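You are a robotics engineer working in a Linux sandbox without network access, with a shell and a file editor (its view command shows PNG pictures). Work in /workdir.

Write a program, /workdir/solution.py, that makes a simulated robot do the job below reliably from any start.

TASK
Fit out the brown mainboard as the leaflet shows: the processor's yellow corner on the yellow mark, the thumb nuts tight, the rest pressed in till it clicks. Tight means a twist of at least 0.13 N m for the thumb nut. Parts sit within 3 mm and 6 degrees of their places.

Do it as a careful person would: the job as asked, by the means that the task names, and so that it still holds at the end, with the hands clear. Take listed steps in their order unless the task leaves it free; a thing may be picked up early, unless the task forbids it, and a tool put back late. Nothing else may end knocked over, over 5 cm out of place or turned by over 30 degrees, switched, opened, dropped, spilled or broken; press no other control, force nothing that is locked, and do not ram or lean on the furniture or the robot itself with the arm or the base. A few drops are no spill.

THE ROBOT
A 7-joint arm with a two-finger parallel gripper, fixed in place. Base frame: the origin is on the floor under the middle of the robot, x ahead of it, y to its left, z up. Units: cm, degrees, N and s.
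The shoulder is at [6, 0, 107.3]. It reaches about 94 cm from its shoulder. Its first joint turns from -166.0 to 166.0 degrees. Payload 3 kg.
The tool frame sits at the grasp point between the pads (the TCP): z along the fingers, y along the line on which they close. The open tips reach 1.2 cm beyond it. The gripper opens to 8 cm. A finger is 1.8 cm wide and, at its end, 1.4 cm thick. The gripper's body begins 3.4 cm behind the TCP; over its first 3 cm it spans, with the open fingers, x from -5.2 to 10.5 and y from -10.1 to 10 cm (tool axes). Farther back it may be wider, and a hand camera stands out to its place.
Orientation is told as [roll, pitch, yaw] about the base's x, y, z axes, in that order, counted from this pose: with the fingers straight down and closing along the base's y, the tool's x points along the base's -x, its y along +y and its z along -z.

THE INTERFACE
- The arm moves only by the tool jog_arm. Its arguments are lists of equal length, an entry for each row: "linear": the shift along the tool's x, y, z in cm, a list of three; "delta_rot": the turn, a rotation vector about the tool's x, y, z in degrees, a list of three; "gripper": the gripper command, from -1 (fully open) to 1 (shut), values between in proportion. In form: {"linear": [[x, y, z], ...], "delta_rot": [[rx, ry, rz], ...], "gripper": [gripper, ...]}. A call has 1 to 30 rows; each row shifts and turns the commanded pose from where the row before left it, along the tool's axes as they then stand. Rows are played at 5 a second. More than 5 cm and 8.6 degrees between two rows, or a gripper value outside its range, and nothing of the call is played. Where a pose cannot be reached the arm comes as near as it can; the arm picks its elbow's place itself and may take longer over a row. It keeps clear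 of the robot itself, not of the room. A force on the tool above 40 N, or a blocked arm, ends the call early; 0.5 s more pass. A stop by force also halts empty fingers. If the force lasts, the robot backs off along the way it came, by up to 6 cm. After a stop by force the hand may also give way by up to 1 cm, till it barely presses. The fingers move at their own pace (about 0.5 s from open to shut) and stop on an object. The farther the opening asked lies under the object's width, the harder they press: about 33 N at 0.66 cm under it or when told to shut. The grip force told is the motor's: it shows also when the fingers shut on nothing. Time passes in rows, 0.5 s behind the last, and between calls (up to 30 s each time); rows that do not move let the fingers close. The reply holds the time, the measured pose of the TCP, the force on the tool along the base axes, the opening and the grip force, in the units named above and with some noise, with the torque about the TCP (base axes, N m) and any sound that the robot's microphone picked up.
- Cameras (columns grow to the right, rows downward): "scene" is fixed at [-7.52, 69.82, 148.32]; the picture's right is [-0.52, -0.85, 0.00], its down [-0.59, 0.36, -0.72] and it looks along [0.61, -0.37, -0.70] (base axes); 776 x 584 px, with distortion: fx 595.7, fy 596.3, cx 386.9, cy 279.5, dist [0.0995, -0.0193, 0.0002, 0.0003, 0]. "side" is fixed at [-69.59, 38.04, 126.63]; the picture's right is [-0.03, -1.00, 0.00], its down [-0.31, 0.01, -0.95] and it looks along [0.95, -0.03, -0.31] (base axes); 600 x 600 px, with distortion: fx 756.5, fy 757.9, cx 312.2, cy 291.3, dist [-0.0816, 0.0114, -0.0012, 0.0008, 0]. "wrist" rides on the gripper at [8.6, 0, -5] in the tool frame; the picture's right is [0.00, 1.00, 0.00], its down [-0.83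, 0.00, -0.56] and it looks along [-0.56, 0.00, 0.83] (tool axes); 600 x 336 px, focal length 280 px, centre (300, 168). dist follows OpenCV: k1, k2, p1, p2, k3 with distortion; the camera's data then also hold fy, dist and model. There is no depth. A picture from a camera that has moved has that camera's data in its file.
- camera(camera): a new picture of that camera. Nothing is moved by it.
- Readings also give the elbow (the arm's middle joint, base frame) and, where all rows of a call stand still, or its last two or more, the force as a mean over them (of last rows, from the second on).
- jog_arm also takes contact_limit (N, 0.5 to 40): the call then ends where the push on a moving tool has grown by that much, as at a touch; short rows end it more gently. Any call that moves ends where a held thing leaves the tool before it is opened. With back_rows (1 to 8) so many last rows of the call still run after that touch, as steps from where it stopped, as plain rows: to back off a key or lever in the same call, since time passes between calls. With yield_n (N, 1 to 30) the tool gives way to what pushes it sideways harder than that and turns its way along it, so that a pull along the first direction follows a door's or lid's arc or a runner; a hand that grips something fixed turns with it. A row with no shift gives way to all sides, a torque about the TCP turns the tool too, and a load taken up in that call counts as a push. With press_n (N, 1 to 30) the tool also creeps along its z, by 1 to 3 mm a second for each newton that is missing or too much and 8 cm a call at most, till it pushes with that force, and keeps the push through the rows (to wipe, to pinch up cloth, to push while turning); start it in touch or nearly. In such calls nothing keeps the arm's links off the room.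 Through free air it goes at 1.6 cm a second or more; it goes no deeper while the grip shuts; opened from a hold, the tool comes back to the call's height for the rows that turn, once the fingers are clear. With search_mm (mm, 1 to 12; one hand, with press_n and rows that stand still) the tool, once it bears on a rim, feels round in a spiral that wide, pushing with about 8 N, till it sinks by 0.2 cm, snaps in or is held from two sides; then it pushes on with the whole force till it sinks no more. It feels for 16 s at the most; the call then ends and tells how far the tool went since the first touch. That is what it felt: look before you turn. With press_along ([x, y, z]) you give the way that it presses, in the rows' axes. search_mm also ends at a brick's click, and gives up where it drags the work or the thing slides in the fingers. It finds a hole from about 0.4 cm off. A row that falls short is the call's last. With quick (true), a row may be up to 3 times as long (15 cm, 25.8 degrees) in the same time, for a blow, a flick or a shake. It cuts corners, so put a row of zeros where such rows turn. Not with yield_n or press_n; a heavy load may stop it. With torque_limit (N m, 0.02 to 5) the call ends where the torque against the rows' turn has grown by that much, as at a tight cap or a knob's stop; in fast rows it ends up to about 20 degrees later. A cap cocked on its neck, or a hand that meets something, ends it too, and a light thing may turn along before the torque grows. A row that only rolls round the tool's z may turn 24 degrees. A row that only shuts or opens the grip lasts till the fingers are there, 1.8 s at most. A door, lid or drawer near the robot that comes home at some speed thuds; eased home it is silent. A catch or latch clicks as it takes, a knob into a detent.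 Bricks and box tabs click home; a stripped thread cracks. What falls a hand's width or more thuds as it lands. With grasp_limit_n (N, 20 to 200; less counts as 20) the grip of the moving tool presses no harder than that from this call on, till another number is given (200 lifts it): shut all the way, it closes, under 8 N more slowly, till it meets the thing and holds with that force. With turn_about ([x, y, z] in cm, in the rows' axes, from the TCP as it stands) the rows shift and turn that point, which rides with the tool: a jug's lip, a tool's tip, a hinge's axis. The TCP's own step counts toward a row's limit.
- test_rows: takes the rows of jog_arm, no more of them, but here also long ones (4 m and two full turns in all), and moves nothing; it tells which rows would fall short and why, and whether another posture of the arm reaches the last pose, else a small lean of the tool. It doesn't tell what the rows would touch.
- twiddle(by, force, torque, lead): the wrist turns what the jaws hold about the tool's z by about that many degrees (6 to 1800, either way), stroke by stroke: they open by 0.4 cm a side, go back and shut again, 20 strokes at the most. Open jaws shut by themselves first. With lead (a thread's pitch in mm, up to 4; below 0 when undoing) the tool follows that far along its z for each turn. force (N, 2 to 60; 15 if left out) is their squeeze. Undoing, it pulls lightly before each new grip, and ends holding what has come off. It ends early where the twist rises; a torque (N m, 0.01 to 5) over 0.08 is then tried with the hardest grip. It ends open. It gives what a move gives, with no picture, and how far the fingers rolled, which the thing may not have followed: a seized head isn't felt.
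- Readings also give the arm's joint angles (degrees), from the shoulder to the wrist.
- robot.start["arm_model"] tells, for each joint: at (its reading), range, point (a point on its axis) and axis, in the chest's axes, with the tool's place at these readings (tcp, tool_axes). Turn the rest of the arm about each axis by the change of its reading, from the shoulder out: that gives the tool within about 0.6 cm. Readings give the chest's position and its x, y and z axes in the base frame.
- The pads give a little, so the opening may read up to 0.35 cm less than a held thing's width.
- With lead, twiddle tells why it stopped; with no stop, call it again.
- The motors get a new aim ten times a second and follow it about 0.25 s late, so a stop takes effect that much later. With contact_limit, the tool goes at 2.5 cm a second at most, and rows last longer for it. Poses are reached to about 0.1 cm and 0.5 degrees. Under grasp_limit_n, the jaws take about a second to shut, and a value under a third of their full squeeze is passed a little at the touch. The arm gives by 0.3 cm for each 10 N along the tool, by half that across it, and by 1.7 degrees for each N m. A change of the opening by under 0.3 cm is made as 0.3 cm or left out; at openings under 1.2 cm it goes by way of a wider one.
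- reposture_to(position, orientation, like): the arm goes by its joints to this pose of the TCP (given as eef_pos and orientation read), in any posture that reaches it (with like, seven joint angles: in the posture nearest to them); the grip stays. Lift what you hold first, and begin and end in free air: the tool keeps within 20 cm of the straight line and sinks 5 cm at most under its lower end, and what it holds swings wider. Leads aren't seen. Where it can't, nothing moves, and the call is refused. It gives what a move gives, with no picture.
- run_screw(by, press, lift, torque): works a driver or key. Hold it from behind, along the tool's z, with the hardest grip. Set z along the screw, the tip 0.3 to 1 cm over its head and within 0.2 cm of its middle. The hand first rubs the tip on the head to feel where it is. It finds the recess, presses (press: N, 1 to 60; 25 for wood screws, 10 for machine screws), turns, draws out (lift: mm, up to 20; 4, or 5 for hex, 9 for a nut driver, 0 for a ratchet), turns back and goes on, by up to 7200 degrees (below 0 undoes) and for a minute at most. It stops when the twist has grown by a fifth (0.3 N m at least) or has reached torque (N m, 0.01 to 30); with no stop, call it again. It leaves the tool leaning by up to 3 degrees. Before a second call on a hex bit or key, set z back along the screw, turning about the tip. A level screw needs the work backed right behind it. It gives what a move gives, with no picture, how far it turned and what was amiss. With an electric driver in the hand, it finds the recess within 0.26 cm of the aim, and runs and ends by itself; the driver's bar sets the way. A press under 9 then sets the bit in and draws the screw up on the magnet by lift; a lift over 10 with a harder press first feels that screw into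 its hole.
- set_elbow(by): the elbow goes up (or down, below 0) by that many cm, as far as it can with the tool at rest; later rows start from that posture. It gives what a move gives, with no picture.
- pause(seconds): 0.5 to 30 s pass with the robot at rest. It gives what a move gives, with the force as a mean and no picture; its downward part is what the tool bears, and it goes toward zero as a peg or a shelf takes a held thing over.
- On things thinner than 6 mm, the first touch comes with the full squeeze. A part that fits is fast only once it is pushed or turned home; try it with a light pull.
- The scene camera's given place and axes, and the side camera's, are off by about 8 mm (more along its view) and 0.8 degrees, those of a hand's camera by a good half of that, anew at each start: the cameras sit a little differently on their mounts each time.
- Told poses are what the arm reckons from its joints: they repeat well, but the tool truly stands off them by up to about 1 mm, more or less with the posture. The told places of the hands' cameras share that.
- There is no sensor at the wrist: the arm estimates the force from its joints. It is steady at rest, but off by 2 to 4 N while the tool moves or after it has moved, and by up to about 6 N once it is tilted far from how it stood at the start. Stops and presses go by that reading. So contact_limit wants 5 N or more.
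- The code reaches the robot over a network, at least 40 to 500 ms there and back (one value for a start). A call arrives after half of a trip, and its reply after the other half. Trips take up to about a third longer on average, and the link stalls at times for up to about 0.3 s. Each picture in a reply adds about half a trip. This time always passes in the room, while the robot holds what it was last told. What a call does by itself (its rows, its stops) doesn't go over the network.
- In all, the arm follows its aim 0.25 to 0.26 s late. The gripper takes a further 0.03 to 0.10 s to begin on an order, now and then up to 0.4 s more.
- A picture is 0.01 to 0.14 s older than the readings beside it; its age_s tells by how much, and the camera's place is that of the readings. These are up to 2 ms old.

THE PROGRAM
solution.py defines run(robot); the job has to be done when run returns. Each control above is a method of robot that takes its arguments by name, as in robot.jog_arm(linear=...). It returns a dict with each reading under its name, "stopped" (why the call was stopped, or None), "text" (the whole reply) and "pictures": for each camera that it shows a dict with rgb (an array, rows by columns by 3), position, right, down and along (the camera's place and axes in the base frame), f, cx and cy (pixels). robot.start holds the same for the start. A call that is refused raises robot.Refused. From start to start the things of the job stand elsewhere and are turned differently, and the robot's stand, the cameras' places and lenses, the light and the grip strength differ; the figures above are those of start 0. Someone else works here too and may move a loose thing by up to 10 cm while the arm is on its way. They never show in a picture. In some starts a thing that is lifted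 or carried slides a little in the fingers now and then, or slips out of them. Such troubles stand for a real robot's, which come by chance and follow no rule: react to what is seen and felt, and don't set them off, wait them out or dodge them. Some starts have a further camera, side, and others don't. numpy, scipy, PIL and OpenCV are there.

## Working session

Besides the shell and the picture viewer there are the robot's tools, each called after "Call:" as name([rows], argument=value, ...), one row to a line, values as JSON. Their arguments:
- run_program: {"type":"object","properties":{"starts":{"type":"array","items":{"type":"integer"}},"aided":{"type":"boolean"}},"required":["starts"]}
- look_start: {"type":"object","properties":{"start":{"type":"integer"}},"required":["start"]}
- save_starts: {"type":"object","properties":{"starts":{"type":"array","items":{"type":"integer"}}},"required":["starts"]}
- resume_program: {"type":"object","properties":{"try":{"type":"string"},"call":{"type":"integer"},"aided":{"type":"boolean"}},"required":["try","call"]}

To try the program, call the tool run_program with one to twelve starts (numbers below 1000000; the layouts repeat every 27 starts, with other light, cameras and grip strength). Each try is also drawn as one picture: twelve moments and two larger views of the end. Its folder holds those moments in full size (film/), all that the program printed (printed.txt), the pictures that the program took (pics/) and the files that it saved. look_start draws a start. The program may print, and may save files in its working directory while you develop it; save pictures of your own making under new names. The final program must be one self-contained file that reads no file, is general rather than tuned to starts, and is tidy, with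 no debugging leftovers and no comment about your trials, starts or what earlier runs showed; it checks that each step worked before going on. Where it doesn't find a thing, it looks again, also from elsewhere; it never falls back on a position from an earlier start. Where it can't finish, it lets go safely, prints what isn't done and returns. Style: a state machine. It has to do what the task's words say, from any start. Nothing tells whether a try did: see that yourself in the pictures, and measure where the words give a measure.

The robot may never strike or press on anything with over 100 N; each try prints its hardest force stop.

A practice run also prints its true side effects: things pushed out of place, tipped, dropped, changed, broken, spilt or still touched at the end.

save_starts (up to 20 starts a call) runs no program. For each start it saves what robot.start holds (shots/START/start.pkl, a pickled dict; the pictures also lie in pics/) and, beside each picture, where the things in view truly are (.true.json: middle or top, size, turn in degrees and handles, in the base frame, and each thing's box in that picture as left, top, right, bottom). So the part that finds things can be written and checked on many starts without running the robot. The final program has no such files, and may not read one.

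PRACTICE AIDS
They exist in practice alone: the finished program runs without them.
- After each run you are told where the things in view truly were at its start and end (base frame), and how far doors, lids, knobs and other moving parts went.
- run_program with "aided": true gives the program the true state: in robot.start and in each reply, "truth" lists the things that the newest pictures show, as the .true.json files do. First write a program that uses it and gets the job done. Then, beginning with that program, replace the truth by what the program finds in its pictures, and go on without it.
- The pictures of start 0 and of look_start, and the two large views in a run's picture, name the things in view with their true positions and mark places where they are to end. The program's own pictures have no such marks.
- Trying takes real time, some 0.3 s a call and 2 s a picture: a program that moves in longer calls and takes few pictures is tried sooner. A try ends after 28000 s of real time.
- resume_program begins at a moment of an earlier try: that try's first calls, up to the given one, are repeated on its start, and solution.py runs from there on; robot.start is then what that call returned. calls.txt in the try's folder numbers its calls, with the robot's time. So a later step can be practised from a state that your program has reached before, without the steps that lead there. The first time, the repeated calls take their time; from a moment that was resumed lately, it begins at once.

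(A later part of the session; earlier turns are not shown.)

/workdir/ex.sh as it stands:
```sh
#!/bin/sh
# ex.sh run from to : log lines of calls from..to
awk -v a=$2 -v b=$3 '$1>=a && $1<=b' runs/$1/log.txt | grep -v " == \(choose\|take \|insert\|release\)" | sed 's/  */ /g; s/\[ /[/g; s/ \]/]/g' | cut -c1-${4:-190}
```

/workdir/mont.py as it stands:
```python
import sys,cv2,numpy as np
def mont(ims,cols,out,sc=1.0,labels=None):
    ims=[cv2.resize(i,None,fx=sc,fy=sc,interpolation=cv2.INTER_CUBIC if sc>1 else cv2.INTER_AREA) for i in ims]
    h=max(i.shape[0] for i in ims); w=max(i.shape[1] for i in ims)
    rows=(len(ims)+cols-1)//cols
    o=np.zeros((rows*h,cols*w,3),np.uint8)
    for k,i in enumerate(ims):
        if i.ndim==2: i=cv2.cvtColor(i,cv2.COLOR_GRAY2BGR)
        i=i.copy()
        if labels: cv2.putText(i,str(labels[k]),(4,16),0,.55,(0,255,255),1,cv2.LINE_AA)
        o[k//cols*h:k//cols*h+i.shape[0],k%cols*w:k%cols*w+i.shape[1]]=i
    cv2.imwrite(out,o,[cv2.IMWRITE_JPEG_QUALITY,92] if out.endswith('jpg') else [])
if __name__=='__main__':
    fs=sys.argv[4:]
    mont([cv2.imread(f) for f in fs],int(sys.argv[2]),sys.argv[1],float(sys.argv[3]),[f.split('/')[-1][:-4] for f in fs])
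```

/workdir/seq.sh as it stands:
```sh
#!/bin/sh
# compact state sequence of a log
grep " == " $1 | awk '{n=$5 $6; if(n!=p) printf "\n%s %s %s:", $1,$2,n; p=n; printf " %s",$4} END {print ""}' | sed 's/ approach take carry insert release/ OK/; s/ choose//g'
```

Call:
run_program(starts=[31,33,35,37,38,43,46,47,48,50,52,72])

```text
start 31: the program ran to its end; ended at 937 s after 408 calls; force stops 1, the hardest at 40 N; side effects: none; picture: runs/017_start31/film.png
truly, at the start (base frame, cm): processor middle [56.6, 12.0, 74.4], turned -45.0 degrees; finned cooler middle [65.8, 16.3, 75.0], turned -45.0 degrees; thumb nut middle [55.7, 5.2, 75.3], turned 57.0 degrees; thumb nut middle [76.1, 15.1, 75.3], turned -140.0 degrees; thumb nut middle [64.1, 4.8, 75.3], turned 147.0 degrees; thumb nut middle [60.2, 0.2, 75.3], turned 47.0 degrees; orange fan middle [72.5, 5.2, 74.1], turned -142.0 degrees; memory stick middle [77.6, 17.5, 75.2], turned -45.0 degrees; memory stick middle [80.5, 20.4, 75.2], turned -45.0 degrees; graphics card middle [36.8, 46.4, 76.8], turned -45.0 degrees; network card middle [20.7, 57.4, 74.1], turned -44.0 degrees; blue drive middle [15.8, 51.1, 74.0], turned 21.0 degrees; square heat sink middle [37.9, 55.7, 74.1], turned 138.0 degrees; narrow heat sink middle [34.9, 63.1, 74.4], turned -5.0 degrees; coin cell middle [27.2, 40.7, 74.4], turned -45.0 degrees; brown mainboard middle [50.6, 31.5, 75.7], turned -45.0 degrees
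truly, at the end (base frame, cm): processor middle [55.6, 29.4, 75.5], turned -45.0 degrees; finned cooler middle [55.7, 29.4, 77.3], turned -45.0 degrees; thumb nut middle [55.7, 34.9, 78.1], turned 62.0 degrees; thumb nut middle [61.2, 29.3, 78.1], turned 152.0 degrees; thumb nut middle [50.1, 29.4, 78.1], turned 113.0 degrees; thumb nut middle [55.6, 23.9, 78.1], turned 63.0 degrees; orange fan middle [55.7, 29.4, 79.0], turned -135.0 degrees; memory stick middle [49.4, 24.3, 76.8], turned -45.0 degrees; memory stick middle [47.6, 22.6, 76.8], turned -45.0 degrees; graphics card middle [48.4, 38.0, 78.4], turned -45.0 degrees; network card middle [47.9, 44.8, 77.8], turned -45.0 degrees; blue drive middle [51.0, 35.2, 75.6], turned -45.0 degrees; square heat sink middle [39.3, 32.6, 75.7], turned 135.0 degrees; narrow heat sink middle [59.9, 25.1, 76.0], turned -45.0 degrees; coin cell middle [41.9, 29.0, 76.0], turned -45.0 degrees; brown mainboard middle [50.6, 31.4, 75.7], turned -45.0 degrees
The board is fitted out.
real 1909 setbacks []

start 33: the program ran to its end; ended at 991 s after 408 calls; force stops 0; side effects: none; picture: runs/017_start33/film.png
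truly, at the start (base frame, cm): processor middle [60.1, 8.5, 74.4], turned -45.0 degrees; finned cooler middle [69.3, 12.8, 75.0], turned -45.0 degrees; thumb nut middle [64.3, 3.6, 75.3], turned -45.0 degrees; thumb nut middle [74.4, 21.7, 75.3], turned 73.0 degrees; thumb nut middle [64.8, -3.7, 75.3], turned 104.0 degrees; thumb nut middle [90.1, 15.2, 75.3], turned -55.0 degrees; orange fan middle [77.8, 4.3, 74.1], turned -45.0 degrees; memory stick middle [81.2, 14.0, 75.2], turned -45.0 degrees; memory stick middle [84.0, 16.9, 75.2], turned -45.0 degrees; graphics card middle [40.3, 42.9, 76.8], turned -45.0 degrees; network card middle [30.2, 57.4, 74.1], turned -142.0 degrees; blue drive middle [42.0, 57.7, 74.0], turned 62.0 degrees; square heat sink middle [26.4, 46.2, 74.1], turned -174.0 degrees; narrow heat sink middle [31.2, 50.1, 74.4], turned 61.0 degrees; coin cell middle [30.7, 37.1, 74.4], turned -45.0 degrees; brown mainboard middle [54.1, 28.0, 75.7], turned -45.0 degrees
truly, at the end (base frame, cm): processor middle [59.2, 25.8, 75.5], turned -45.0 degrees; finned cooler middle [59.2, 25.8, 77.3], turned -46.0 degrees; thumb nut middle [59.2, 31.3, 78.1], turned -35.0 degrees; thumb nut middle [64.7, 25.8, 78.1], turned 29.0 degrees; thumb nut middle [59.2, 20.3, 78.1], turned 106.0 degrees; thumb nut middle [53.7, 25.8, 78.1], turned 36.0 degrees; orange fan middle [59.2, 25.8, 79.0], turned -45.0 degrees; memory stick middle [53.0, 20.8, 76.8], turned -45.0 degrees; memory stick middle [51.2, 19.0, 76.8], turned -45.0 degrees; graphics card middle [52.0, 34.5, 78.4], turned -45.0 degrees; network card middle [51.4, 41.3, 77.8], turned -45.0 degrees; blue drive middle [54.6, 31.6, 75.6], turned -46.0 degrees; square heat sink middle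 [42.8, 29.0, 75.7], turned 135.0 degrees; narrow heat sink middle [63.4, 21.6, 76.0], turned -45.0 degrees; coin cell middle [45.5, 25.5, 76.0], turned -45.0 degrees; brown mainboard middle [54.1, 27.8, 75.7], turned -45.0 degrees
The board is fitted out.
real 1922 setbacks []

start 35: the program ran to its end; ended at 944 s after 424 calls; force stops 0; side effects: none; picture: runs/017_start35/film.png
truly, at the start (base frame, cm): processor middle [53.0, 15.6, 74.4], turned -45.0 degrees; finned cooler middle [62.2, 19.8, 75.0], turned -45.0 degrees; thumb nut middle [66.8, 5.5, 75.3], turned -150.0 degrees; thumb nut middle [68.2, 30.5, 75.3], turned -93.0 degrees; thumb nut middle [57.3, 5.2, 75.3], turned -20.0 degrees; thumb nut middle [65.2, -2.7, 75.3], turned 23.0 degrees; orange fan middle [72.3, 13.1, 74.1], turned 134.0 degrees; memory stick middle [74.1, 21.1, 75.2], turned -45.0 degrees; memory stick middle [76.9, 23.9, 75.2], turned -45.0 degrees; graphics card middle [33.3, 49.9, 76.8], turned -45.0 degrees; network card middle [16.7, 57.4, 74.1], turned -36.0 degrees; blue drive middle [12.9, 51.5, 74.0], turned -58.0 degrees; square heat sink middle [32.1, 63.4, 74.1], turned 157.0 degrees; narrow heat sink middle [27.6, 69.9, 74.4], turned -19.0 degrees; coin cell middle [23.7, 44.2, 74.4], turned -45.0 degrees
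truly, at the end (base frame, cm): processor middle [52.0, 32.8, 75.5], turned -46.0 degrees; finned cooler middle [52.1, 32.8, 77.3], turned -46.0 degrees; thumb nut middle [57.6, 32.8, 78.1], turned 177.0 degrees; thumb nut middle [46.6, 32.9, 78.1], turned -111.0 degrees; thumb nut middle [52.1, 38.4, 78.1], turned -28.0 degrees; thumb nut middle [52.0, 27.3, 78.1], turned 27.0 degrees; orange fan middle [52.1, 32.8, 79.0], turned 134.0 degrees; memory stick middle [45.8, 27.8, 76.8], turned -45.0 degrees; memory stick middle [44.0, 26.1, 76.8], turned -46.0 degrees; graphics card middle [44.9, 41.5, 78.4], turned -45.0 degrees; network card middle [44.4, 48.3, 77.8], turned -45.0 degrees; blue drive middle [47.5, 38.7, 75.6], turned -45.0 degrees; square heat sink middle [35.7, 36.1, 75.7], turned 135.0 degrees; narrow heat sink middle [56.3, 28.6, 76.0], turned -46.0 degrees; coin cell middle [38.4, 32.5, 75.9], turned -45.0 degrees; brown mainboard middle [47.0, 34.9, 75.7], turned -46.0 degrees
The board is fitted out.
real 1860 setbacks [('processor', 1)]

start 37: the program ran to its end; ended at 1054 s after 462 calls; force stops 0; side effects: none; picture: runs/017_start37/film.png
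truly, at the start (base frame, cm): processor middle [42.4, 33.3, 74.4], turned -45.0 degrees; finned cooler middle [51.6, 37.5, 75.0], turned -45.0 degrees; thumb nut middle [61.1, 49.8, 75.3], turned -82.0 degrees; thumb nut middle [64.5, 47.1, 75.3], turned -143.0 degrees; thumb nut middle [56.0, 46.4, 75.3], turned 51.0 degrees; thumb nut middle [65.9, 29.2, 75.3], turned 63.0 degrees; orange fan middle [56.9, 28.4, 74.1], turned -128.0 degrees; memory stick middle [63.5, 38.8, 75.2], turned -45.0 degrees; memory stick middle [66.3, 41.6, 75.2], turned -45.0 degrees; graphics card middle [22.7, 67.6, 76.8], turned -45.0 degrees; network card middle [5.9, 77.5, 74.1], turned -54.0 degrees; blue drive middle [16.2, 75.7, 74.0], turned -131.0 degrees; square heat sink middle [7.1, 68.2, 74.1], turned -148.0 degrees; narrow heat sink middle [12.9, 70.4, 74.4], turned 62.0 degrees; coin cell middle [13.1, 61.9, 74.4], turned -45.0 degrees; solid state drive middle [72.1, 15.6, 72.7], turned -47.0 degrees
truly, at the end (base frame, cm): processor middle [41.5, 50.5, 75.5], turned -45.0 degrees; finned cooler middle [41.5, 50.5, 77.3], turned -45.0 degrees; thumb nut middle [36.0, 50.6, 78.1], turned -60.0 degrees; thumb nut middle [47.0, 50.5, 78.1], turned -96.0 degrees; thumb nut middle [41.4, 45.0, 78.1], turned 30.0 degrees; thumb nut middle [41.5, 56.0, 78.1], turned 82.0 degrees; orange fan middle [41.5, 50.5, 79.0], turned -46.0 degrees; memory stick middle [35.2, 45.4, 76.8], turned -45.0 degrees; memory stick middle [33.4, 43.7, 76.8], turned -45.0 degrees; graphics card middle [34.2, 59.2, 78.4], turned -45.0 degrees; network card middle [33.7, 66.0, 77.8], turned -45.0 degrees; blue drive middle [36.8, 56.3, 75.6], turned -45.0 degrees; square heat sink middle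 [25.1, 53.7, 75.7], turned 134.0 degrees; narrow heat sink middle [45.7, 46.2, 76.0], turned -45.0 degrees; coin cell middle [27.7, 50.2, 76.1], turned -46.0 degrees; brown mainboard middle [36.4, 52.5, 75.7], turned -45.0 degrees
The board is fitted out.
real 2102 setbacks []

start 38: the program ran to its end; ended at 1002 s after 449 calls; force stops 0; side effects: none; picture: runs/017_start38/film.png
truly, at the start (base frame, cm): processor middle [56.6, 19.1, 74.4], turned -45.0 degrees; finned cooler middle [65.8, 23.4, 75.0], turned -45.0 degrees; thumb nut middle [80.2, 17.8, 75.3], turned 111.0 degrees; thumb nut middle [63.8, 11.2, 75.3], turned -45.0 degrees; thumb nut middle [76.9, 20.5, 75.3], turned -151.0 degrees; thumb nut middle [67.5, 2.9, 75.3], turned 144.0 degrees; orange fan middle [74.1, 13.3, 74.1], turned 111.0 degrees; memory stick middle [77.6, 24.6, 75.2], turned -45.0 degrees; memory stick middle [80.5, 27.5, 75.2], turned -45.0 degrees; graphics card middle [36.8, 53.5, 76.8], turned -45.0 degrees; network card middle [29.1, 76.9, 73.8], turned -45.0 degrees; blue drive middle [19.3, 64.9, 74.0], turned -90.0 degrees; square heat sink middle [23.2, 54.9, 74.1], turned 128.0 degrees; narrow heat sink middle [27.6, 60.0, 74.4], turned 6.0 degrees; coin cell middle [27.2, 47.7, 74.4], turned -45.0 degrees; brown mainboard middle [50.5, 38.6, 75.7], turned -45.0 degrees
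truly, at the end (base frame, cm): processor middle [55.6, 36.3, 75.5], turned -45.0 degrees; finned cooler middle [55.6, 36.3, 77.3], turned -45.0 degrees; thumb nut middle [50.2, 36.4, 78.1], turned 68.0 degrees; thumb nut middle [55.6, 30.8, 78.1], turned -49.0 degrees; thumb nut middle [61.2, 36.3, 78.1], turned 151.0 degrees; thumb nut middle [55.7, 41.9, 78.1], turned 160.0 degrees; orange fan middle [55.6, 36.3, 79.0], turned 135.0 degrees; memory stick middle [49.4, 31.3, 76.8], turned -45.0 degrees; memory stick middle [47.6, 29.6, 76.8], turned -45.0 degrees; graphics card middle [48.5, 45.0, 78.4], turned -45.0 degrees; network card middle [48.0, 51.8, 77.8], turned -46.0 degrees; blue drive middle [51.1, 42.2, 75.6], turned -45.0 degrees; square heat sink middle [39.3, 39.6, 75.7], turned 134.0 degrees; narrow heat sink middle [59.9, 32.1, 76.0], turned -46.0 degrees; coin cell middle [41.9, 36.0, 76.0], turned -45.0 degrees; mainboard leaflet middle [66.9, 60.9, 85.7], turned -45.0 degrees
truly, parts that move: near controller right stick turns from -22 (shut) to 22 (open) degrees: -0 at the start, -0 to -0 on the way, -0 at the end
The board is fitted out.
real 1947 setbacks [('thumb nut', 1), ('network card', 1)]

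start 43: the program ran to its end; ended at 840 s after 520 calls; force stops 27, the hardest at 40 N; side effects: none; picture: runs/017_start43/film.png
truly, at the start (base frame, cm): processor middle [63.6, 12.0, 74.4], turned -45.0 degrees; finned cooler middle [72.8, 16.3, 75.0], turned -45.0 degrees; thumb nut middle [76.7, 22.6, 75.3], turned -154.0 degrees; thumb nut middle [76.2, -0.1, 75.3], turned -172.0 degrees; thumb nut middle [85.2, 13.3, 75.3], turned 172.0 degrees; thumb nut middle [77.5, -7.5, 73.9], turned -24.0 degrees; orange fan middle [81.8, 5.2, 74.1], turned -76.0 degrees; memory stick middle [84.7, 17.6, 75.2], turned -45.0 degrees; memory stick middle [87.5, 20.4, 75.2], turned -45.0 degrees; graphics card middle [43.9, 46.4, 76.8], turned -45.0 degrees; network card middle [36.5, 64.9, 74.1], turned 29.0 degrees; blue drive middle [42.0, 61.7, 74.0], turned 140.0 degrees; square heat sink middle [46.0, 56.1, 74.1], turned -134.0 degrees; narrow heat sink middle [29.1, 55.0, 74.4], turned -138.0 degrees; coin cell middle [34.3, 40.7, 74.4], turned -45.0 degrees; brown mainboard middle [57.6, 31.5, 75.7], turned -45.0 degrees
truly, at the end (base frame, cm): processor middle [62.7, 29.6, 75.5], turned -45.0 degrees; finned cooler middle [72.8, 16.3, 75.0], turned -45.0 degrees; thumb nut middle [76.8, 22.7, 75.3], turned -154.0 degrees; thumb nut middle [76.3, 0.0, 75.3], turned -172.0 degrees; thumb nut middle [85.3, 13.4, 75.3], turned 171.0 degrees; thumb nut middle [77.5, -7.5, 73.9], turned -24.0 degrees; orange fan middle [81.9, 5.3, 74.1], turned -76.0 degrees; memory stick middle [84.7, 17.6, 75.2], turned -45.0 degrees; memory stick middle [87.6, 20.4, 75.2], turned -45.0 degrees; graphics card middle [43.9, 46.5, 76.8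], turned -45.0 degrees; network card middle [36.4, 64.7, 74.1], turned 28.0 degrees; blue drive middle [57.8, 34.9, 75.7], turned 136.0 degrees; square heat sink middle [46.4, 32.7, 75.7], turned -45.0 degrees; narrow heat sink middle [67.0, 25.3, 76.0], turned 135.0 degrees; coin cell middle [49.1, 29.1, 75.9], turned -45.0 degrees; brown mainboard middle [57.7, 31.5, 75.7], turned -45.0 degrees
Not done: blue drive, finned cooler, thumb nut, thumb nut, thumb nut, thumb nut, orange fan, memory stick, memory stick, graphics card, network card
real 1754 setbacks [('blue drive', 8)]

start 46: the program ran to its end; ended at 914 s after 393 calls; force stops 0; side effects: none; picture: runs/017_start46/film.png
truly, at the start (base frame, cm): processor middle [60.1, 15.6, 74.4], turned -45.0 degrees; finned cooler middle [69.3, 19.8, 75.0], turned -45.0 degrees; thumb nut middle [72.3, 8.0, 75.3], turned 30.0 degrees; thumb nut middle [65.5, 6.8, 75.3], turned -111.0 degrees; thumb nut middle [68.4, 2.0, 75.3], turned 125.0 degrees; thumb nut middle [76.9, 1.8, 75.3], turned 37.0 degrees; orange fan middle [79.9, 11.9, 74.1], turned 65.0 degrees; memory stick middle [81.2, 21.1, 75.2], turned -45.0 degrees; memory stick middle [84.0, 23.9, 75.2], turned -45.0 degrees; graphics card middle [40.4, 49.9, 76.8], turned -45.0 degrees; network card middle [32.0, 48.9, 74.1], turned -22.0 degrees; blue drive middle [21.6, 52.4, 74.0], turned -137.0 degrees; square heat sink middle [29.5, 59.3, 74.1], turned -134.0 degrees; narrow heat sink middle [20.6, 47.9, 74.4], turned 31.0 degrees; coin cell middle [30.8, 44.2, 74.4], turned -45.0 degrees; brown mainboard middle [54.1, 35.0, 75.7], turned -45.0 degrees
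truly, at the end (base frame, cm): processor middle [59.1, 32.9, 75.5], turned -45.0 degrees; finned cooler middle [59.1, 32.9, 77.3], turned -45.0 degrees; thumb nut middle [64.7, 32.8, 78.1], turned -1.0 degrees; thumb nut middle [59.1, 27.3, 78.1], turned -107.0 degrees; thumb nut middle [59.2, 38.4, 78.1], turned 129.0 degrees; thumb nut middle [53.7, 32.9, 78.1], turned 2.0 degrees; orange fan middle [59.1, 32.9, 79.0], turned 44.0 degrees; memory stick middle [52.9, 27.8, 76.8], turned -45.0 degrees; memory stick middle [51.1, 26.1, 76.8], turned -45.0 degrees; graphics card middle [52.0, 41.5, 78.4], turned -45.0 degrees; network card middle [51.4, 48.3, 77.8], turned -45.0 degrees; blue drive middle [54.6, 38.7, 75.6], turned -45.0 degrees; square heat sink middle [42.8, 36.1, 75.7], turned -45.0 degrees; narrow heat sink middle [63.4, 28.6, 76.0], turned -46.0 degrees; coin cell middle [45.5, 32.5, 76.1], turned -45.0 degrees; mainboard leaflet middle [69.7, 59.0, 85.7], turned -47.0 degrees
The board is fitted out.
real 1768 setbacks []

start 47: the program ran to its end; ended at 1156 s after 472 calls; force stops 2, the hardest at 40 N; side effects: none; picture: runs/017_start47/film.png
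truly, at the start (base frame, cm): processor middle [67.2, 15.6, 74.4], turned -45.0 degrees; finned cooler middle [76.4, 19.8, 75.0], turned -45.0 degrees; thumb nut middle [79.9, 6.6, 75.3], turned -135.0 degrees; thumb nut middle [70.3, 5.8, 75.3], turned -10.0 degrees; thumb nut middle [75.4, 4.9, 75.3], turned -124.0 degrees; thumb nut middle [75.7, -1.3, 75.3], turned -32.0 degrees; orange fan middle [85.0, 14.1, 74.1], turned -32.0 degrees; memory stick middle [88.2, 21.1, 75.2], turned -45.0 degrees; memory stick middle [91.1, 23.9, 75.2], turned -45.0 degrees; graphics card middle [47.4, 49.9, 76.8], turned -45.0 degrees; network card middle [32.8, 43.7, 74.1], turned 168.0 degrees; blue drive middle [35.9, 63.1, 74.0], turned -179.0 degrees; square heat sink middle [41.7, 51.9, 74.1], turned -168.0 degrees; narrow heat sink middle [25.8, 53.0, 74.4], turned -81.0 degrees; coin cell middle [37.8, 44.2, 74.4], turned -45.0 degrees; brown mainboard middle [61.2, 35.0, 75.7], turned -45.0 degrees
truly, at the end (base frame, cm): processor middle [66.2, 32.8, 75.5], turned -45.0 degrees; finned cooler middle [66.3, 32.9, 77.3], turned -46.0 degrees; thumb nut middle [71.8, 32.8, 78.1], turned 157.0 degrees; thumb nut middle [66.3, 38.4, 78.1], turned -9.0 degrees; thumb nut middle [66.2, 27.3, 78.1], turned -114.0 degrees; thumb nut middle [60.7, 32.9, 78.1], turned -54.0 degrees; orange fan middle [66.3, 32.9, 79.0], turned -46.0 degrees; memory stick middle [62.2, 23.8, 76.0], turned -83.0 degrees; memory stick middle [91.1, 23.9, 75.2], turned -45.0 degrees; graphics card middle [47.5, 50.0, 76.8], turned -45.0 degrees; network card middle [32.9, 43.9, 74.1], turned 167.0 degrees; blue drive middle [61.6, 38.7, 75.6], turned -45.0 degrees; square heat sink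 middle [49.9, 36.1, 75.7], turned 135.0 degrees; narrow heat sink middle [70.5, 28.6, 76.0], turned 135.0 degrees; coin cell middle [52.5, 32.5, 76.0], turned -45.0 degrees; computer mouse middle [96.4, 38.6, 74.1], turned -49.0 degrees
Not done: memory stick, memory stick, graphics card, network card
real 2339 setbacks [('processor', 1), ('narrow heat sink', 1), ('memory stick', 8), ('memory stick', 5)]

start 48: the program ran to its end; ended at 981 s after 445 calls; force stops 0; side effects: none; picture: runs/017_start48/film.png
truly, at the start (base frame, cm): processor middle [56.6, 26.2, 74.4], turned -45.0 degrees; finned cooler middle [65.8, 30.4, 75.0], turned -45.0 degrees; thumb nut middle [61.8, 14.4, 75.3], turned -60.0 degrees; thumb nut middle [39.7, 35.6, 75.3], turned 165.0 degrees; thumb nut middle [67.7, 12.6, 75.3], turned 112.0 degrees; thumb nut middle [69.2, 5.1, 73.9], turned -105.0 degrees; orange fan middle [73.1, 19.1, 74.1], turned -163.0 degrees; memory stick middle [77.6, 31.7, 75.2], turned -45.0 degrees; memory stick middle [80.5, 34.5, 75.2], turned -45.0 degrees; graphics card middle [36.8, 60.5, 76.8], turned -45.0 degrees; network card middle [25.7, 61.3, 74.1], turned 136.0 degrees; blue drive middle [31.0, 82.5, 74.0], turned -163.0 degrees; square heat sink middle [20.4, 66.3, 74.1], turned 149.0 degrees; narrow heat sink middle [39.2, 74.7, 74.4], turned 53.0 degrees; coin cell middle [27.2, 54.8, 74.4], turned -45.0 degrees; brown mainboard middle [50.6, 45.6, 75.7], turned -45.0 degrees
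truly, at the end (base frame, cm): processor middle [55.6, 43.5, 75.5], turned -45.0 degrees; finned cooler middle [55.6, 43.6, 77.3], turned -45.0 degrees; thumb nut middle [55.7, 49.1, 78.1], turned -49.0 degrees; thumb nut middle [55.6, 38.0, 78.1], turned 127.0 degrees; thumb nut middle [50.1, 43.6, 78.1], turned 79.0 degrees; thumb nut middle [61.2, 43.5, 78.1], turned -141.0 degrees; orange fan middle [55.6, 43.6, 79.0], turned -135.0 degrees; memory stick middle [47.6, 36.7, 76.8], turned -45.0 degrees; memory stick middle [49.4, 38.5, 76.8], turned -45.0 degrees; graphics card middle [48.4, 52.2, 78.4], turned -45.0 degrees; network card middle [47.9, 59.0, 77.8], turned -45.0 degrees; blue drive middle [51.0, 49.4, 75.6], turned -45.0 degrees; square heat sink middle [39.3, 46.7, 75.7], turned 135.0 degrees; narrow heat sink middle [59.9, 39.3, 76.0], turned 135.0 degrees; coin cell middle [41.9, 43.2, 76.0], turned -45.0 degrees; brown mainboard middle [50.6, 45.6, 75.7], turned -45.0 degrees
The board is fitted out.
real 1906 setbacks []

start 50: the program ran to its end; ended at 953 s after 433 calls; force stops 13, the hardest at 47 N; side effects: none; picture: runs/017_start50/film.png
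truly, at the start (base frame, cm): processor middle [56.6, 19.1, 74.4], turned -45.0 degrees; finned cooler middle [65.8, 23.3, 75.0], turned -45.0 degrees; thumb nut middle [72.0, 36.9, 75.3], turned -41.0 degrees; thumb nut middle [64.1, 4.4, 75.3], turned 83.0 degrees; thumb nut middle [57.0, 11.0, 75.3], turned -65.0 degrees; thumb nut middle [78.4, 5.9, 73.6], turned 78.0 degrees; orange fan middle [68.7, 12.7, 74.1], turned -126.0 degrees; memory stick middle [77.6, 24.6, 75.2], turned -45.0 degrees; memory stick middle [80.5, 27.4, 75.2], turned -45.0 degrees; graphics card middle [35.0, 50.4, 76.9], turned 134.0 degrees; network card middle [26.8, 55.1, 74.1], turned -178.0 degrees; blue drive middle [30.5, 62.9, 74.0], turned 148.0 degrees; square heat sink middle [20.7, 59.3, 74.1], turned -158.0 degrees; narrow heat sink middle [19.0, 50.0, 74.4], turned 172.0 degrees; coin cell middle [27.2, 47.7, 74.4], turned -45.0 degrees; brown mainboard middle [50.6, 38.5, 75.7], turned -45.0 degrees
truly, at the end (base frame, cm): processor middle [54.5, 34.6, 75.5], turned -42.0 degrees; finned cooler middle [54.5, 34.6, 77.3], turned -42.0 degrees; thumb nut middle [60.1, 34.9, 78.1], turned -92.0 degrees; thumb nut middle [54.8, 29.1, 78.1], turned 82.0 degrees; thumb nut middle [54.3, 40.1, 78.1], turned -65.0 degrees; thumb nut middle [49.0, 34.3, 78.1], turned 79.0 degrees; orange fan middle [54.5, 34.6, 79.0], turned -132.0 degrees; memory stick middle [48.6, 29.2, 76.8], turned -42.0 degrees; memory stick middle [46.9, 27.4, 76.8], turned -42.0 degrees; graphics card middle [33.3, 47.6, 77.3], turned 137.0 degrees; network card middle [24.6, 51.4, 74.1], turned -174.0 degrees; blue drive middle [49.6, 40.2, 75.6], turned -42.0 degrees; square heat sink middle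 [38.0, 36.9, 75.7], turned 138.0 degrees; narrow heat sink middle [59.0, 30.6, 76.0], turned 138.0 degrees; coin cell middle [40.9, 33.5, 76.1], turned -42.0 degrees; brown mainboard middle [49.4, 36.3, 75.7], turned -42.0 degrees
Not done: graphics card, network card
real 1915 setbacks [('coin cell', 1), ('graphics card', 8)]

start 52: the program ran to its end; ended at 981 s after 374 calls; force stops 0; side effects: none; picture: runs/017_start52/film.png
truly, at the start (base frame, cm): processor middle [63.6, 19.1, 74.4], turned -45.0 degrees; finned cooler middle [72.8, 23.3, 75.0], turned -45.0 degrees; thumb nut middle [65.3, 13.6, 75.3], turned 150.0 degrees; thumb nut middle [76.7, 35.6, 75.3], turned 68.0 degrees; thumb nut middle [73.3, 6.8, 75.3], turned 89.0 degrees; thumb nut middle [87.7, 12.3, 75.3], turned 114.0 degrees; orange fan middle [82.4, 16.3, 74.1], turned -119.0 degrees; memory stick middle [84.7, 24.6, 75.2], turned -45.0 degrees; memory stick middle [87.5, 27.4, 75.2], turned -45.0 degrees; graphics card middle [43.9, 53.5, 76.8], turned -45.0 degrees; network card middle [29.8, 67.2, 74.1], turned -104.0 degrees; blue drive middle [44.4, 65.3, 74.0], turned 59.0 degrees; square heat sink middle [37.2, 58.8, 74.1], turned -108.0 degrees; narrow heat sink middle [25.3, 55.0, 74.4], turned 97.0 degrees; coin cell middle [34.3, 47.7, 74.4], turned -45.0 degrees; brown mainboard middle [57.6, 38.5, 75.7], turned -45.0 degrees
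truly, at the end (base frame, cm): processor middle [62.7, 36.5, 75.5], turned -45.0 degrees; finned cooler middle [62.8, 36.4, 77.3], turned -45.0 degrees; thumb nut middle [62.8, 30.9, 78.1], turned 152.0 degrees; thumb nut middle [57.3, 36.5, 78.1], turned 5.0 degrees; thumb nut middle [62.8, 42.0, 78.1], turned 93.0 degrees; thumb nut middle [68.3, 36.4, 78.1], turned 109.0 degrees; orange fan middle [62.8, 36.4, 79.0], turned -136.0 degrees; memory stick middle [54.7, 29.6, 76.8], turned -45.0 degrees; memory stick middle [46.6, 35.7, 76.3], turned -107.0 degrees; graphics card middle [43.9, 53.5, 76.8], turned -45.0 degrees; network card middle [29.9, 67.3, 74.1], turned -104.0 degrees; blue drive middle [58.2, 42.3, 75.6], turned -45.0 degrees; square heat sink middle [46.4, 39.7, 75.7], turned -45.0 degrees; narrow heat sink middle [67.0, 32.2, 76.0], turned -46.0 degrees; coin cell middle [49.1, 36.1, 76.0], turned -47.0 degrees; brown mainboard middle [57.7, 38.5, 75.7], turned -45.0 degrees
Not done: memory stick, graphics card, network card
real 1863 setbacks [('coin cell', 1), ('memory stick', 8)]

start 72: the program ran to its end; ended at 1131 s after 460 calls; force stops 2, the hardest at 40 N; side effects: none; picture: runs/017_start72/film.png
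truly, at the start (base frame, cm): processor middle [67.2, 8.5, 74.4], turned -45.0 degrees; finned cooler middle [76.4, 12.7, 75.0], turned -45.0 degrees; thumb nut middle [75.7, -4.2, 75.3], turned 85.0 degrees; thumb nut middle [81.0, 22.4, 75.3], turned -88.0 degrees; thumb nut middle [79.8, -1.0, 75.3], turned -144.0 degrees; thumb nut middle [89.4, -4.3, 73.5], turned -11.0 degrees; orange fan middle [86.2, 9.1, 74.1], turned 47.0 degrees; memory stick middle [88.2, 14.0, 75.2], turned -45.0 degrees; memory stick middle [91.1, 16.8, 75.2], turned -45.0 degrees; graphics card middle [47.4, 42.9, 76.8], turned -45.0 degrees; network card middle [43.9, 54.4, 74.1], turned -93.0 degrees; blue drive middle [30.3, 45.8, 74.0], turned 47.0 degrees; square heat sink middle [38.8, 44.5, 74.1], turned 140.0 degrees; narrow heat sink middle [31.5, 37.0, 74.4], turned 60.0 degrees; coin cell middle [37.8, 37.1, 74.4], turned -45.0 degrees; brown mainboard middle [61.2, 27.9, 75.7], turned -45.0 degrees
truly, at the end (base frame, cm): processor middle [66.1, 25.8, 75.5], turned -45.0 degrees; finned cooler middle [66.1, 25.8, 77.3], turned -45.0 degrees; thumb nut middle [66.2, 31.3, 78.1], turned 96.0 degrees; thumb nut middle [71.6, 25.7, 78.1], turned -133.0 degrees; thumb nut middle [66.1, 20.3, 78.1], turned -152.0 degrees; thumb nut middle [60.6, 25.8, 78.1], turned -61.0 degrees; orange fan middle [66.1, 25.8, 79.0], turned 44.0 degrees; memory stick middle [58.0, 19.0, 76.9], turned -45.0 degrees; memory stick middle [59.9, 20.8, 76.8], turned -45.0 degrees; graphics card middle [58.9, 34.5, 78.4], turned -46.0 degrees; network card middle [58.4, 41.3, 77.8], turned -46.0 degrees; blue drive middle [61.5, 31.6, 75.6], turned -45.0 degrees; square heat sink middle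 [49.7, 29.0, 75.7], turned -45.0 degrees; narrow heat sink middle [70.3, 21.5, 76.0], turned 134.0 degrees; coin cell middle [52.4, 25.5, 76.0], turned -46.0 degrees; mainboard leaflet middle [77.1, 52.0, 85.7], turned -46.0 degrees
The board is fitted out.
real 2174 setbacks [('memory stick', 1)]
```

```bash
cd /workdir; sh seq.sh runs/017_start43/log.txt | tail -4 | cut -c1-600; grep "sight.*blue" runs/017_start43/log.txt | cut -c1-150 | head -5; a=$(grep "plan blue" runs/017_start43/log.txt | head -1 | cut -d' ' -f1); sh ex.sh 017_start43 $a $((a+75)) 170
```

```text
43 t108 squareheat: OK
64 t143 narrowheat: OK
87 t178 coincell: OK
107 t209 bluedrive: OK press search approach take carry insert release search approach take carry insert release press search approach take carry insert release press search approach take carry insert release search approach take carry insert release search approach take carry insert release press search approach take carry insert release press give_up
27 t55 #4 sight [sup 0.90 col 0.62 m 2.02 flat  at [-32.5  11.1  -1. ] up [ 0. -0.  1.]] blue drive
162 t289 #35 sight [sup 0.88 col 0.65 m 2.14 flat  at [-2.3  3.3  0.7] up [-0. -0.  1.]] blue drive
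166 t298 #36 sight [sup 0.85 col 0.67 m 2.20 flat  at [-2.3  3.3  0.7] up [-0. -0.  1.]] blue drive
205 t358 #42 sight [sup 0.72 col 0.65 m 1.99 flat  at [-2.6  3.2  0.7] up [-0. -0.  1.]] blue drive
209 t367 #43 sight [sup 0.75 col 0.68 m 2.11 flat  at [-2.6  3.3  0.7] up [ 0. -0.  1.]] blue drive
107 t209 plan blue drive cost 2.0 roll 0 w 7.2 at [-0. -0.36 1.18] lean 0 yaw 95 -> seat [-2.4 3. 0.6] lean 0 yaw 90
107 t209 == approach blue drive
109 t213 #30 hover [sup 0.79 col 0.59 m 1.74 flat at [-32.6 11.1 -1.] up [0. -0. 1.]] d [-0.1 0.01 -0.02]r[-0. -0. 0.3]
109 t213 hover2 [sup 0.86 col 0.62 m 2.14 flat at [-32.5 11.1 -1.] up [0. -0. 1.]] d [-0.02 -0.01 0.07]r[-0.1 -0.2 0.2]
113 t221 shut 7.07 7.22 [-0. -0.14 -3.2] [-0.01 0. -0.01]r[-0.1 -0.2 -0.1]
114 t222 == carry blue drive
116 t226 #31 in hand [sup 0.87 n 205 at [-2.56 2.98 2.53]] d [-0.07 0. 0.02]r[-0.1 0.1 -0.2] 0 0.87 7.07
116 t226 #32 board [sup 0.79 n 523 at [0.01 0.06 0.03]] d [0.01 0.06 0.03]r[-0. -0.1 0.1] 0.79 0.79
119 t231 lowered [-0.06 -0.02 0.15]r[-0.8 -0. 0.] [-0.85 0.14 1.7] False
123 t235 !! stopped in row 2: the force on the tool passed its limit at 40 N (the readings are from after the stop); the commanded pose is now the measured one
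128 t240 !! stopped in row 2: the force on the tool passed its limit at 40 N (the readings are from after the stop); the commanded pose is now the measured one
131 t243 !! stopped in row 2: the force on the tool passed its limit at 40 N (the readings are from after the stop); the commanded pose is now the measured one
135 t248 !! stopped in row 2: the force on the tool passed its limit at 40 N (the readings are from after the stop); the commanded pose is now the measured one
136 t249 !! stopped in row 2: the force on the tool passed its limit at 40 N (the readings are from after the stop); the commanded pose is now the measured one
137 t250 pushed [-0.05 0.26 -0.02]r[-2.7 -0.2 -0.1] [0.71 -0.42 1.] False
140 t254 #33 board [sup 0.80 n 667 at [0.05 0.05 0.]] d [0.05 0.05 0.]r[-0. -0.1 0.1] 0.80 0.80
140 t254 #34 sits [sup 0.79 n 212 at [-2.43 3.27 0.63]] d [-0.08 0.23 0.03]r[-2.1 0.3 -0.6]
140 t254 == press blue drive
150 t269 pressed [0.02 -0.18 0.06]r[-0.1 0.1 0.] [-0.77 -4.46 32.6] False
155 t275 == search blue drive
162 t289 #35 sight [sup 0.88 col 0.65 m 2.14 flat at [-2.3 3.3 0.7] up [-0. -0. 1.]] blue drive
166 t298 #36 sight [sup 0.85 col 0.67 m 2.20 flat at [-2.3 3.3 0.7] up [-0. -0. 1.]] blue drive
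166 t298 plan blue drive cost 2.2 roll 0 w 7.2 at [-0. -0.36 1.3] lean 2 yaw 89 -> seat [-2.4 3. 0.6] lean 0 yaw 90
166 t298 == approach blue drive
168 t305 #37 hover [sup 0.76 col 0.60 m 1.71 flat at [-2.3 3.3 0.7] up [-0. -0. 1.]] d [-0.07 0. -0.02]r[-0. 0. -0.4]
168 t305 hover2 [sup 0.78 col 0.67 m 2.16 flat at [-2.3 3.3 0.7] up [0. -0. 1.]] d [-0.01 0.01 0.02]r[-0.3 -0.1 -0.1]
172 t316 shut 7.09 7.22 [-1.77 1.06 -1.7] [0. 0.02 -0.04]r[-0.1 -0. 0.4]
173 t318 == carry blue drive
175 t319 #38 in hand [sup 0.87 n 206 at [-2.37 3. 2.48]] d [-0.05 0.01 0.01]r[0. 0.1 0.] 0 0.87 7.09
175 t319 #39 board [sup 0.79 n 532 at [0.03 0.05 0.04]] d [0.03 0.05 0.04]r[-0. -0. 0.1] 0.79 0.79
178 t323 lowered [-0. -0.03 0.08]r[-0.5 0.1 0.1] [-1.49 1.48 1.] False
```

```bash
cd /workdir && rm -f view/m.jpg; python mont.py view/m.jpg 4 1 runs/017_start43/o004.jpg runs/017_start43/o03[0-6].jpg runs/017_start46/o03[0-2].jpg runs/017_start33/o031.jpg
```

```text
(no output)
```

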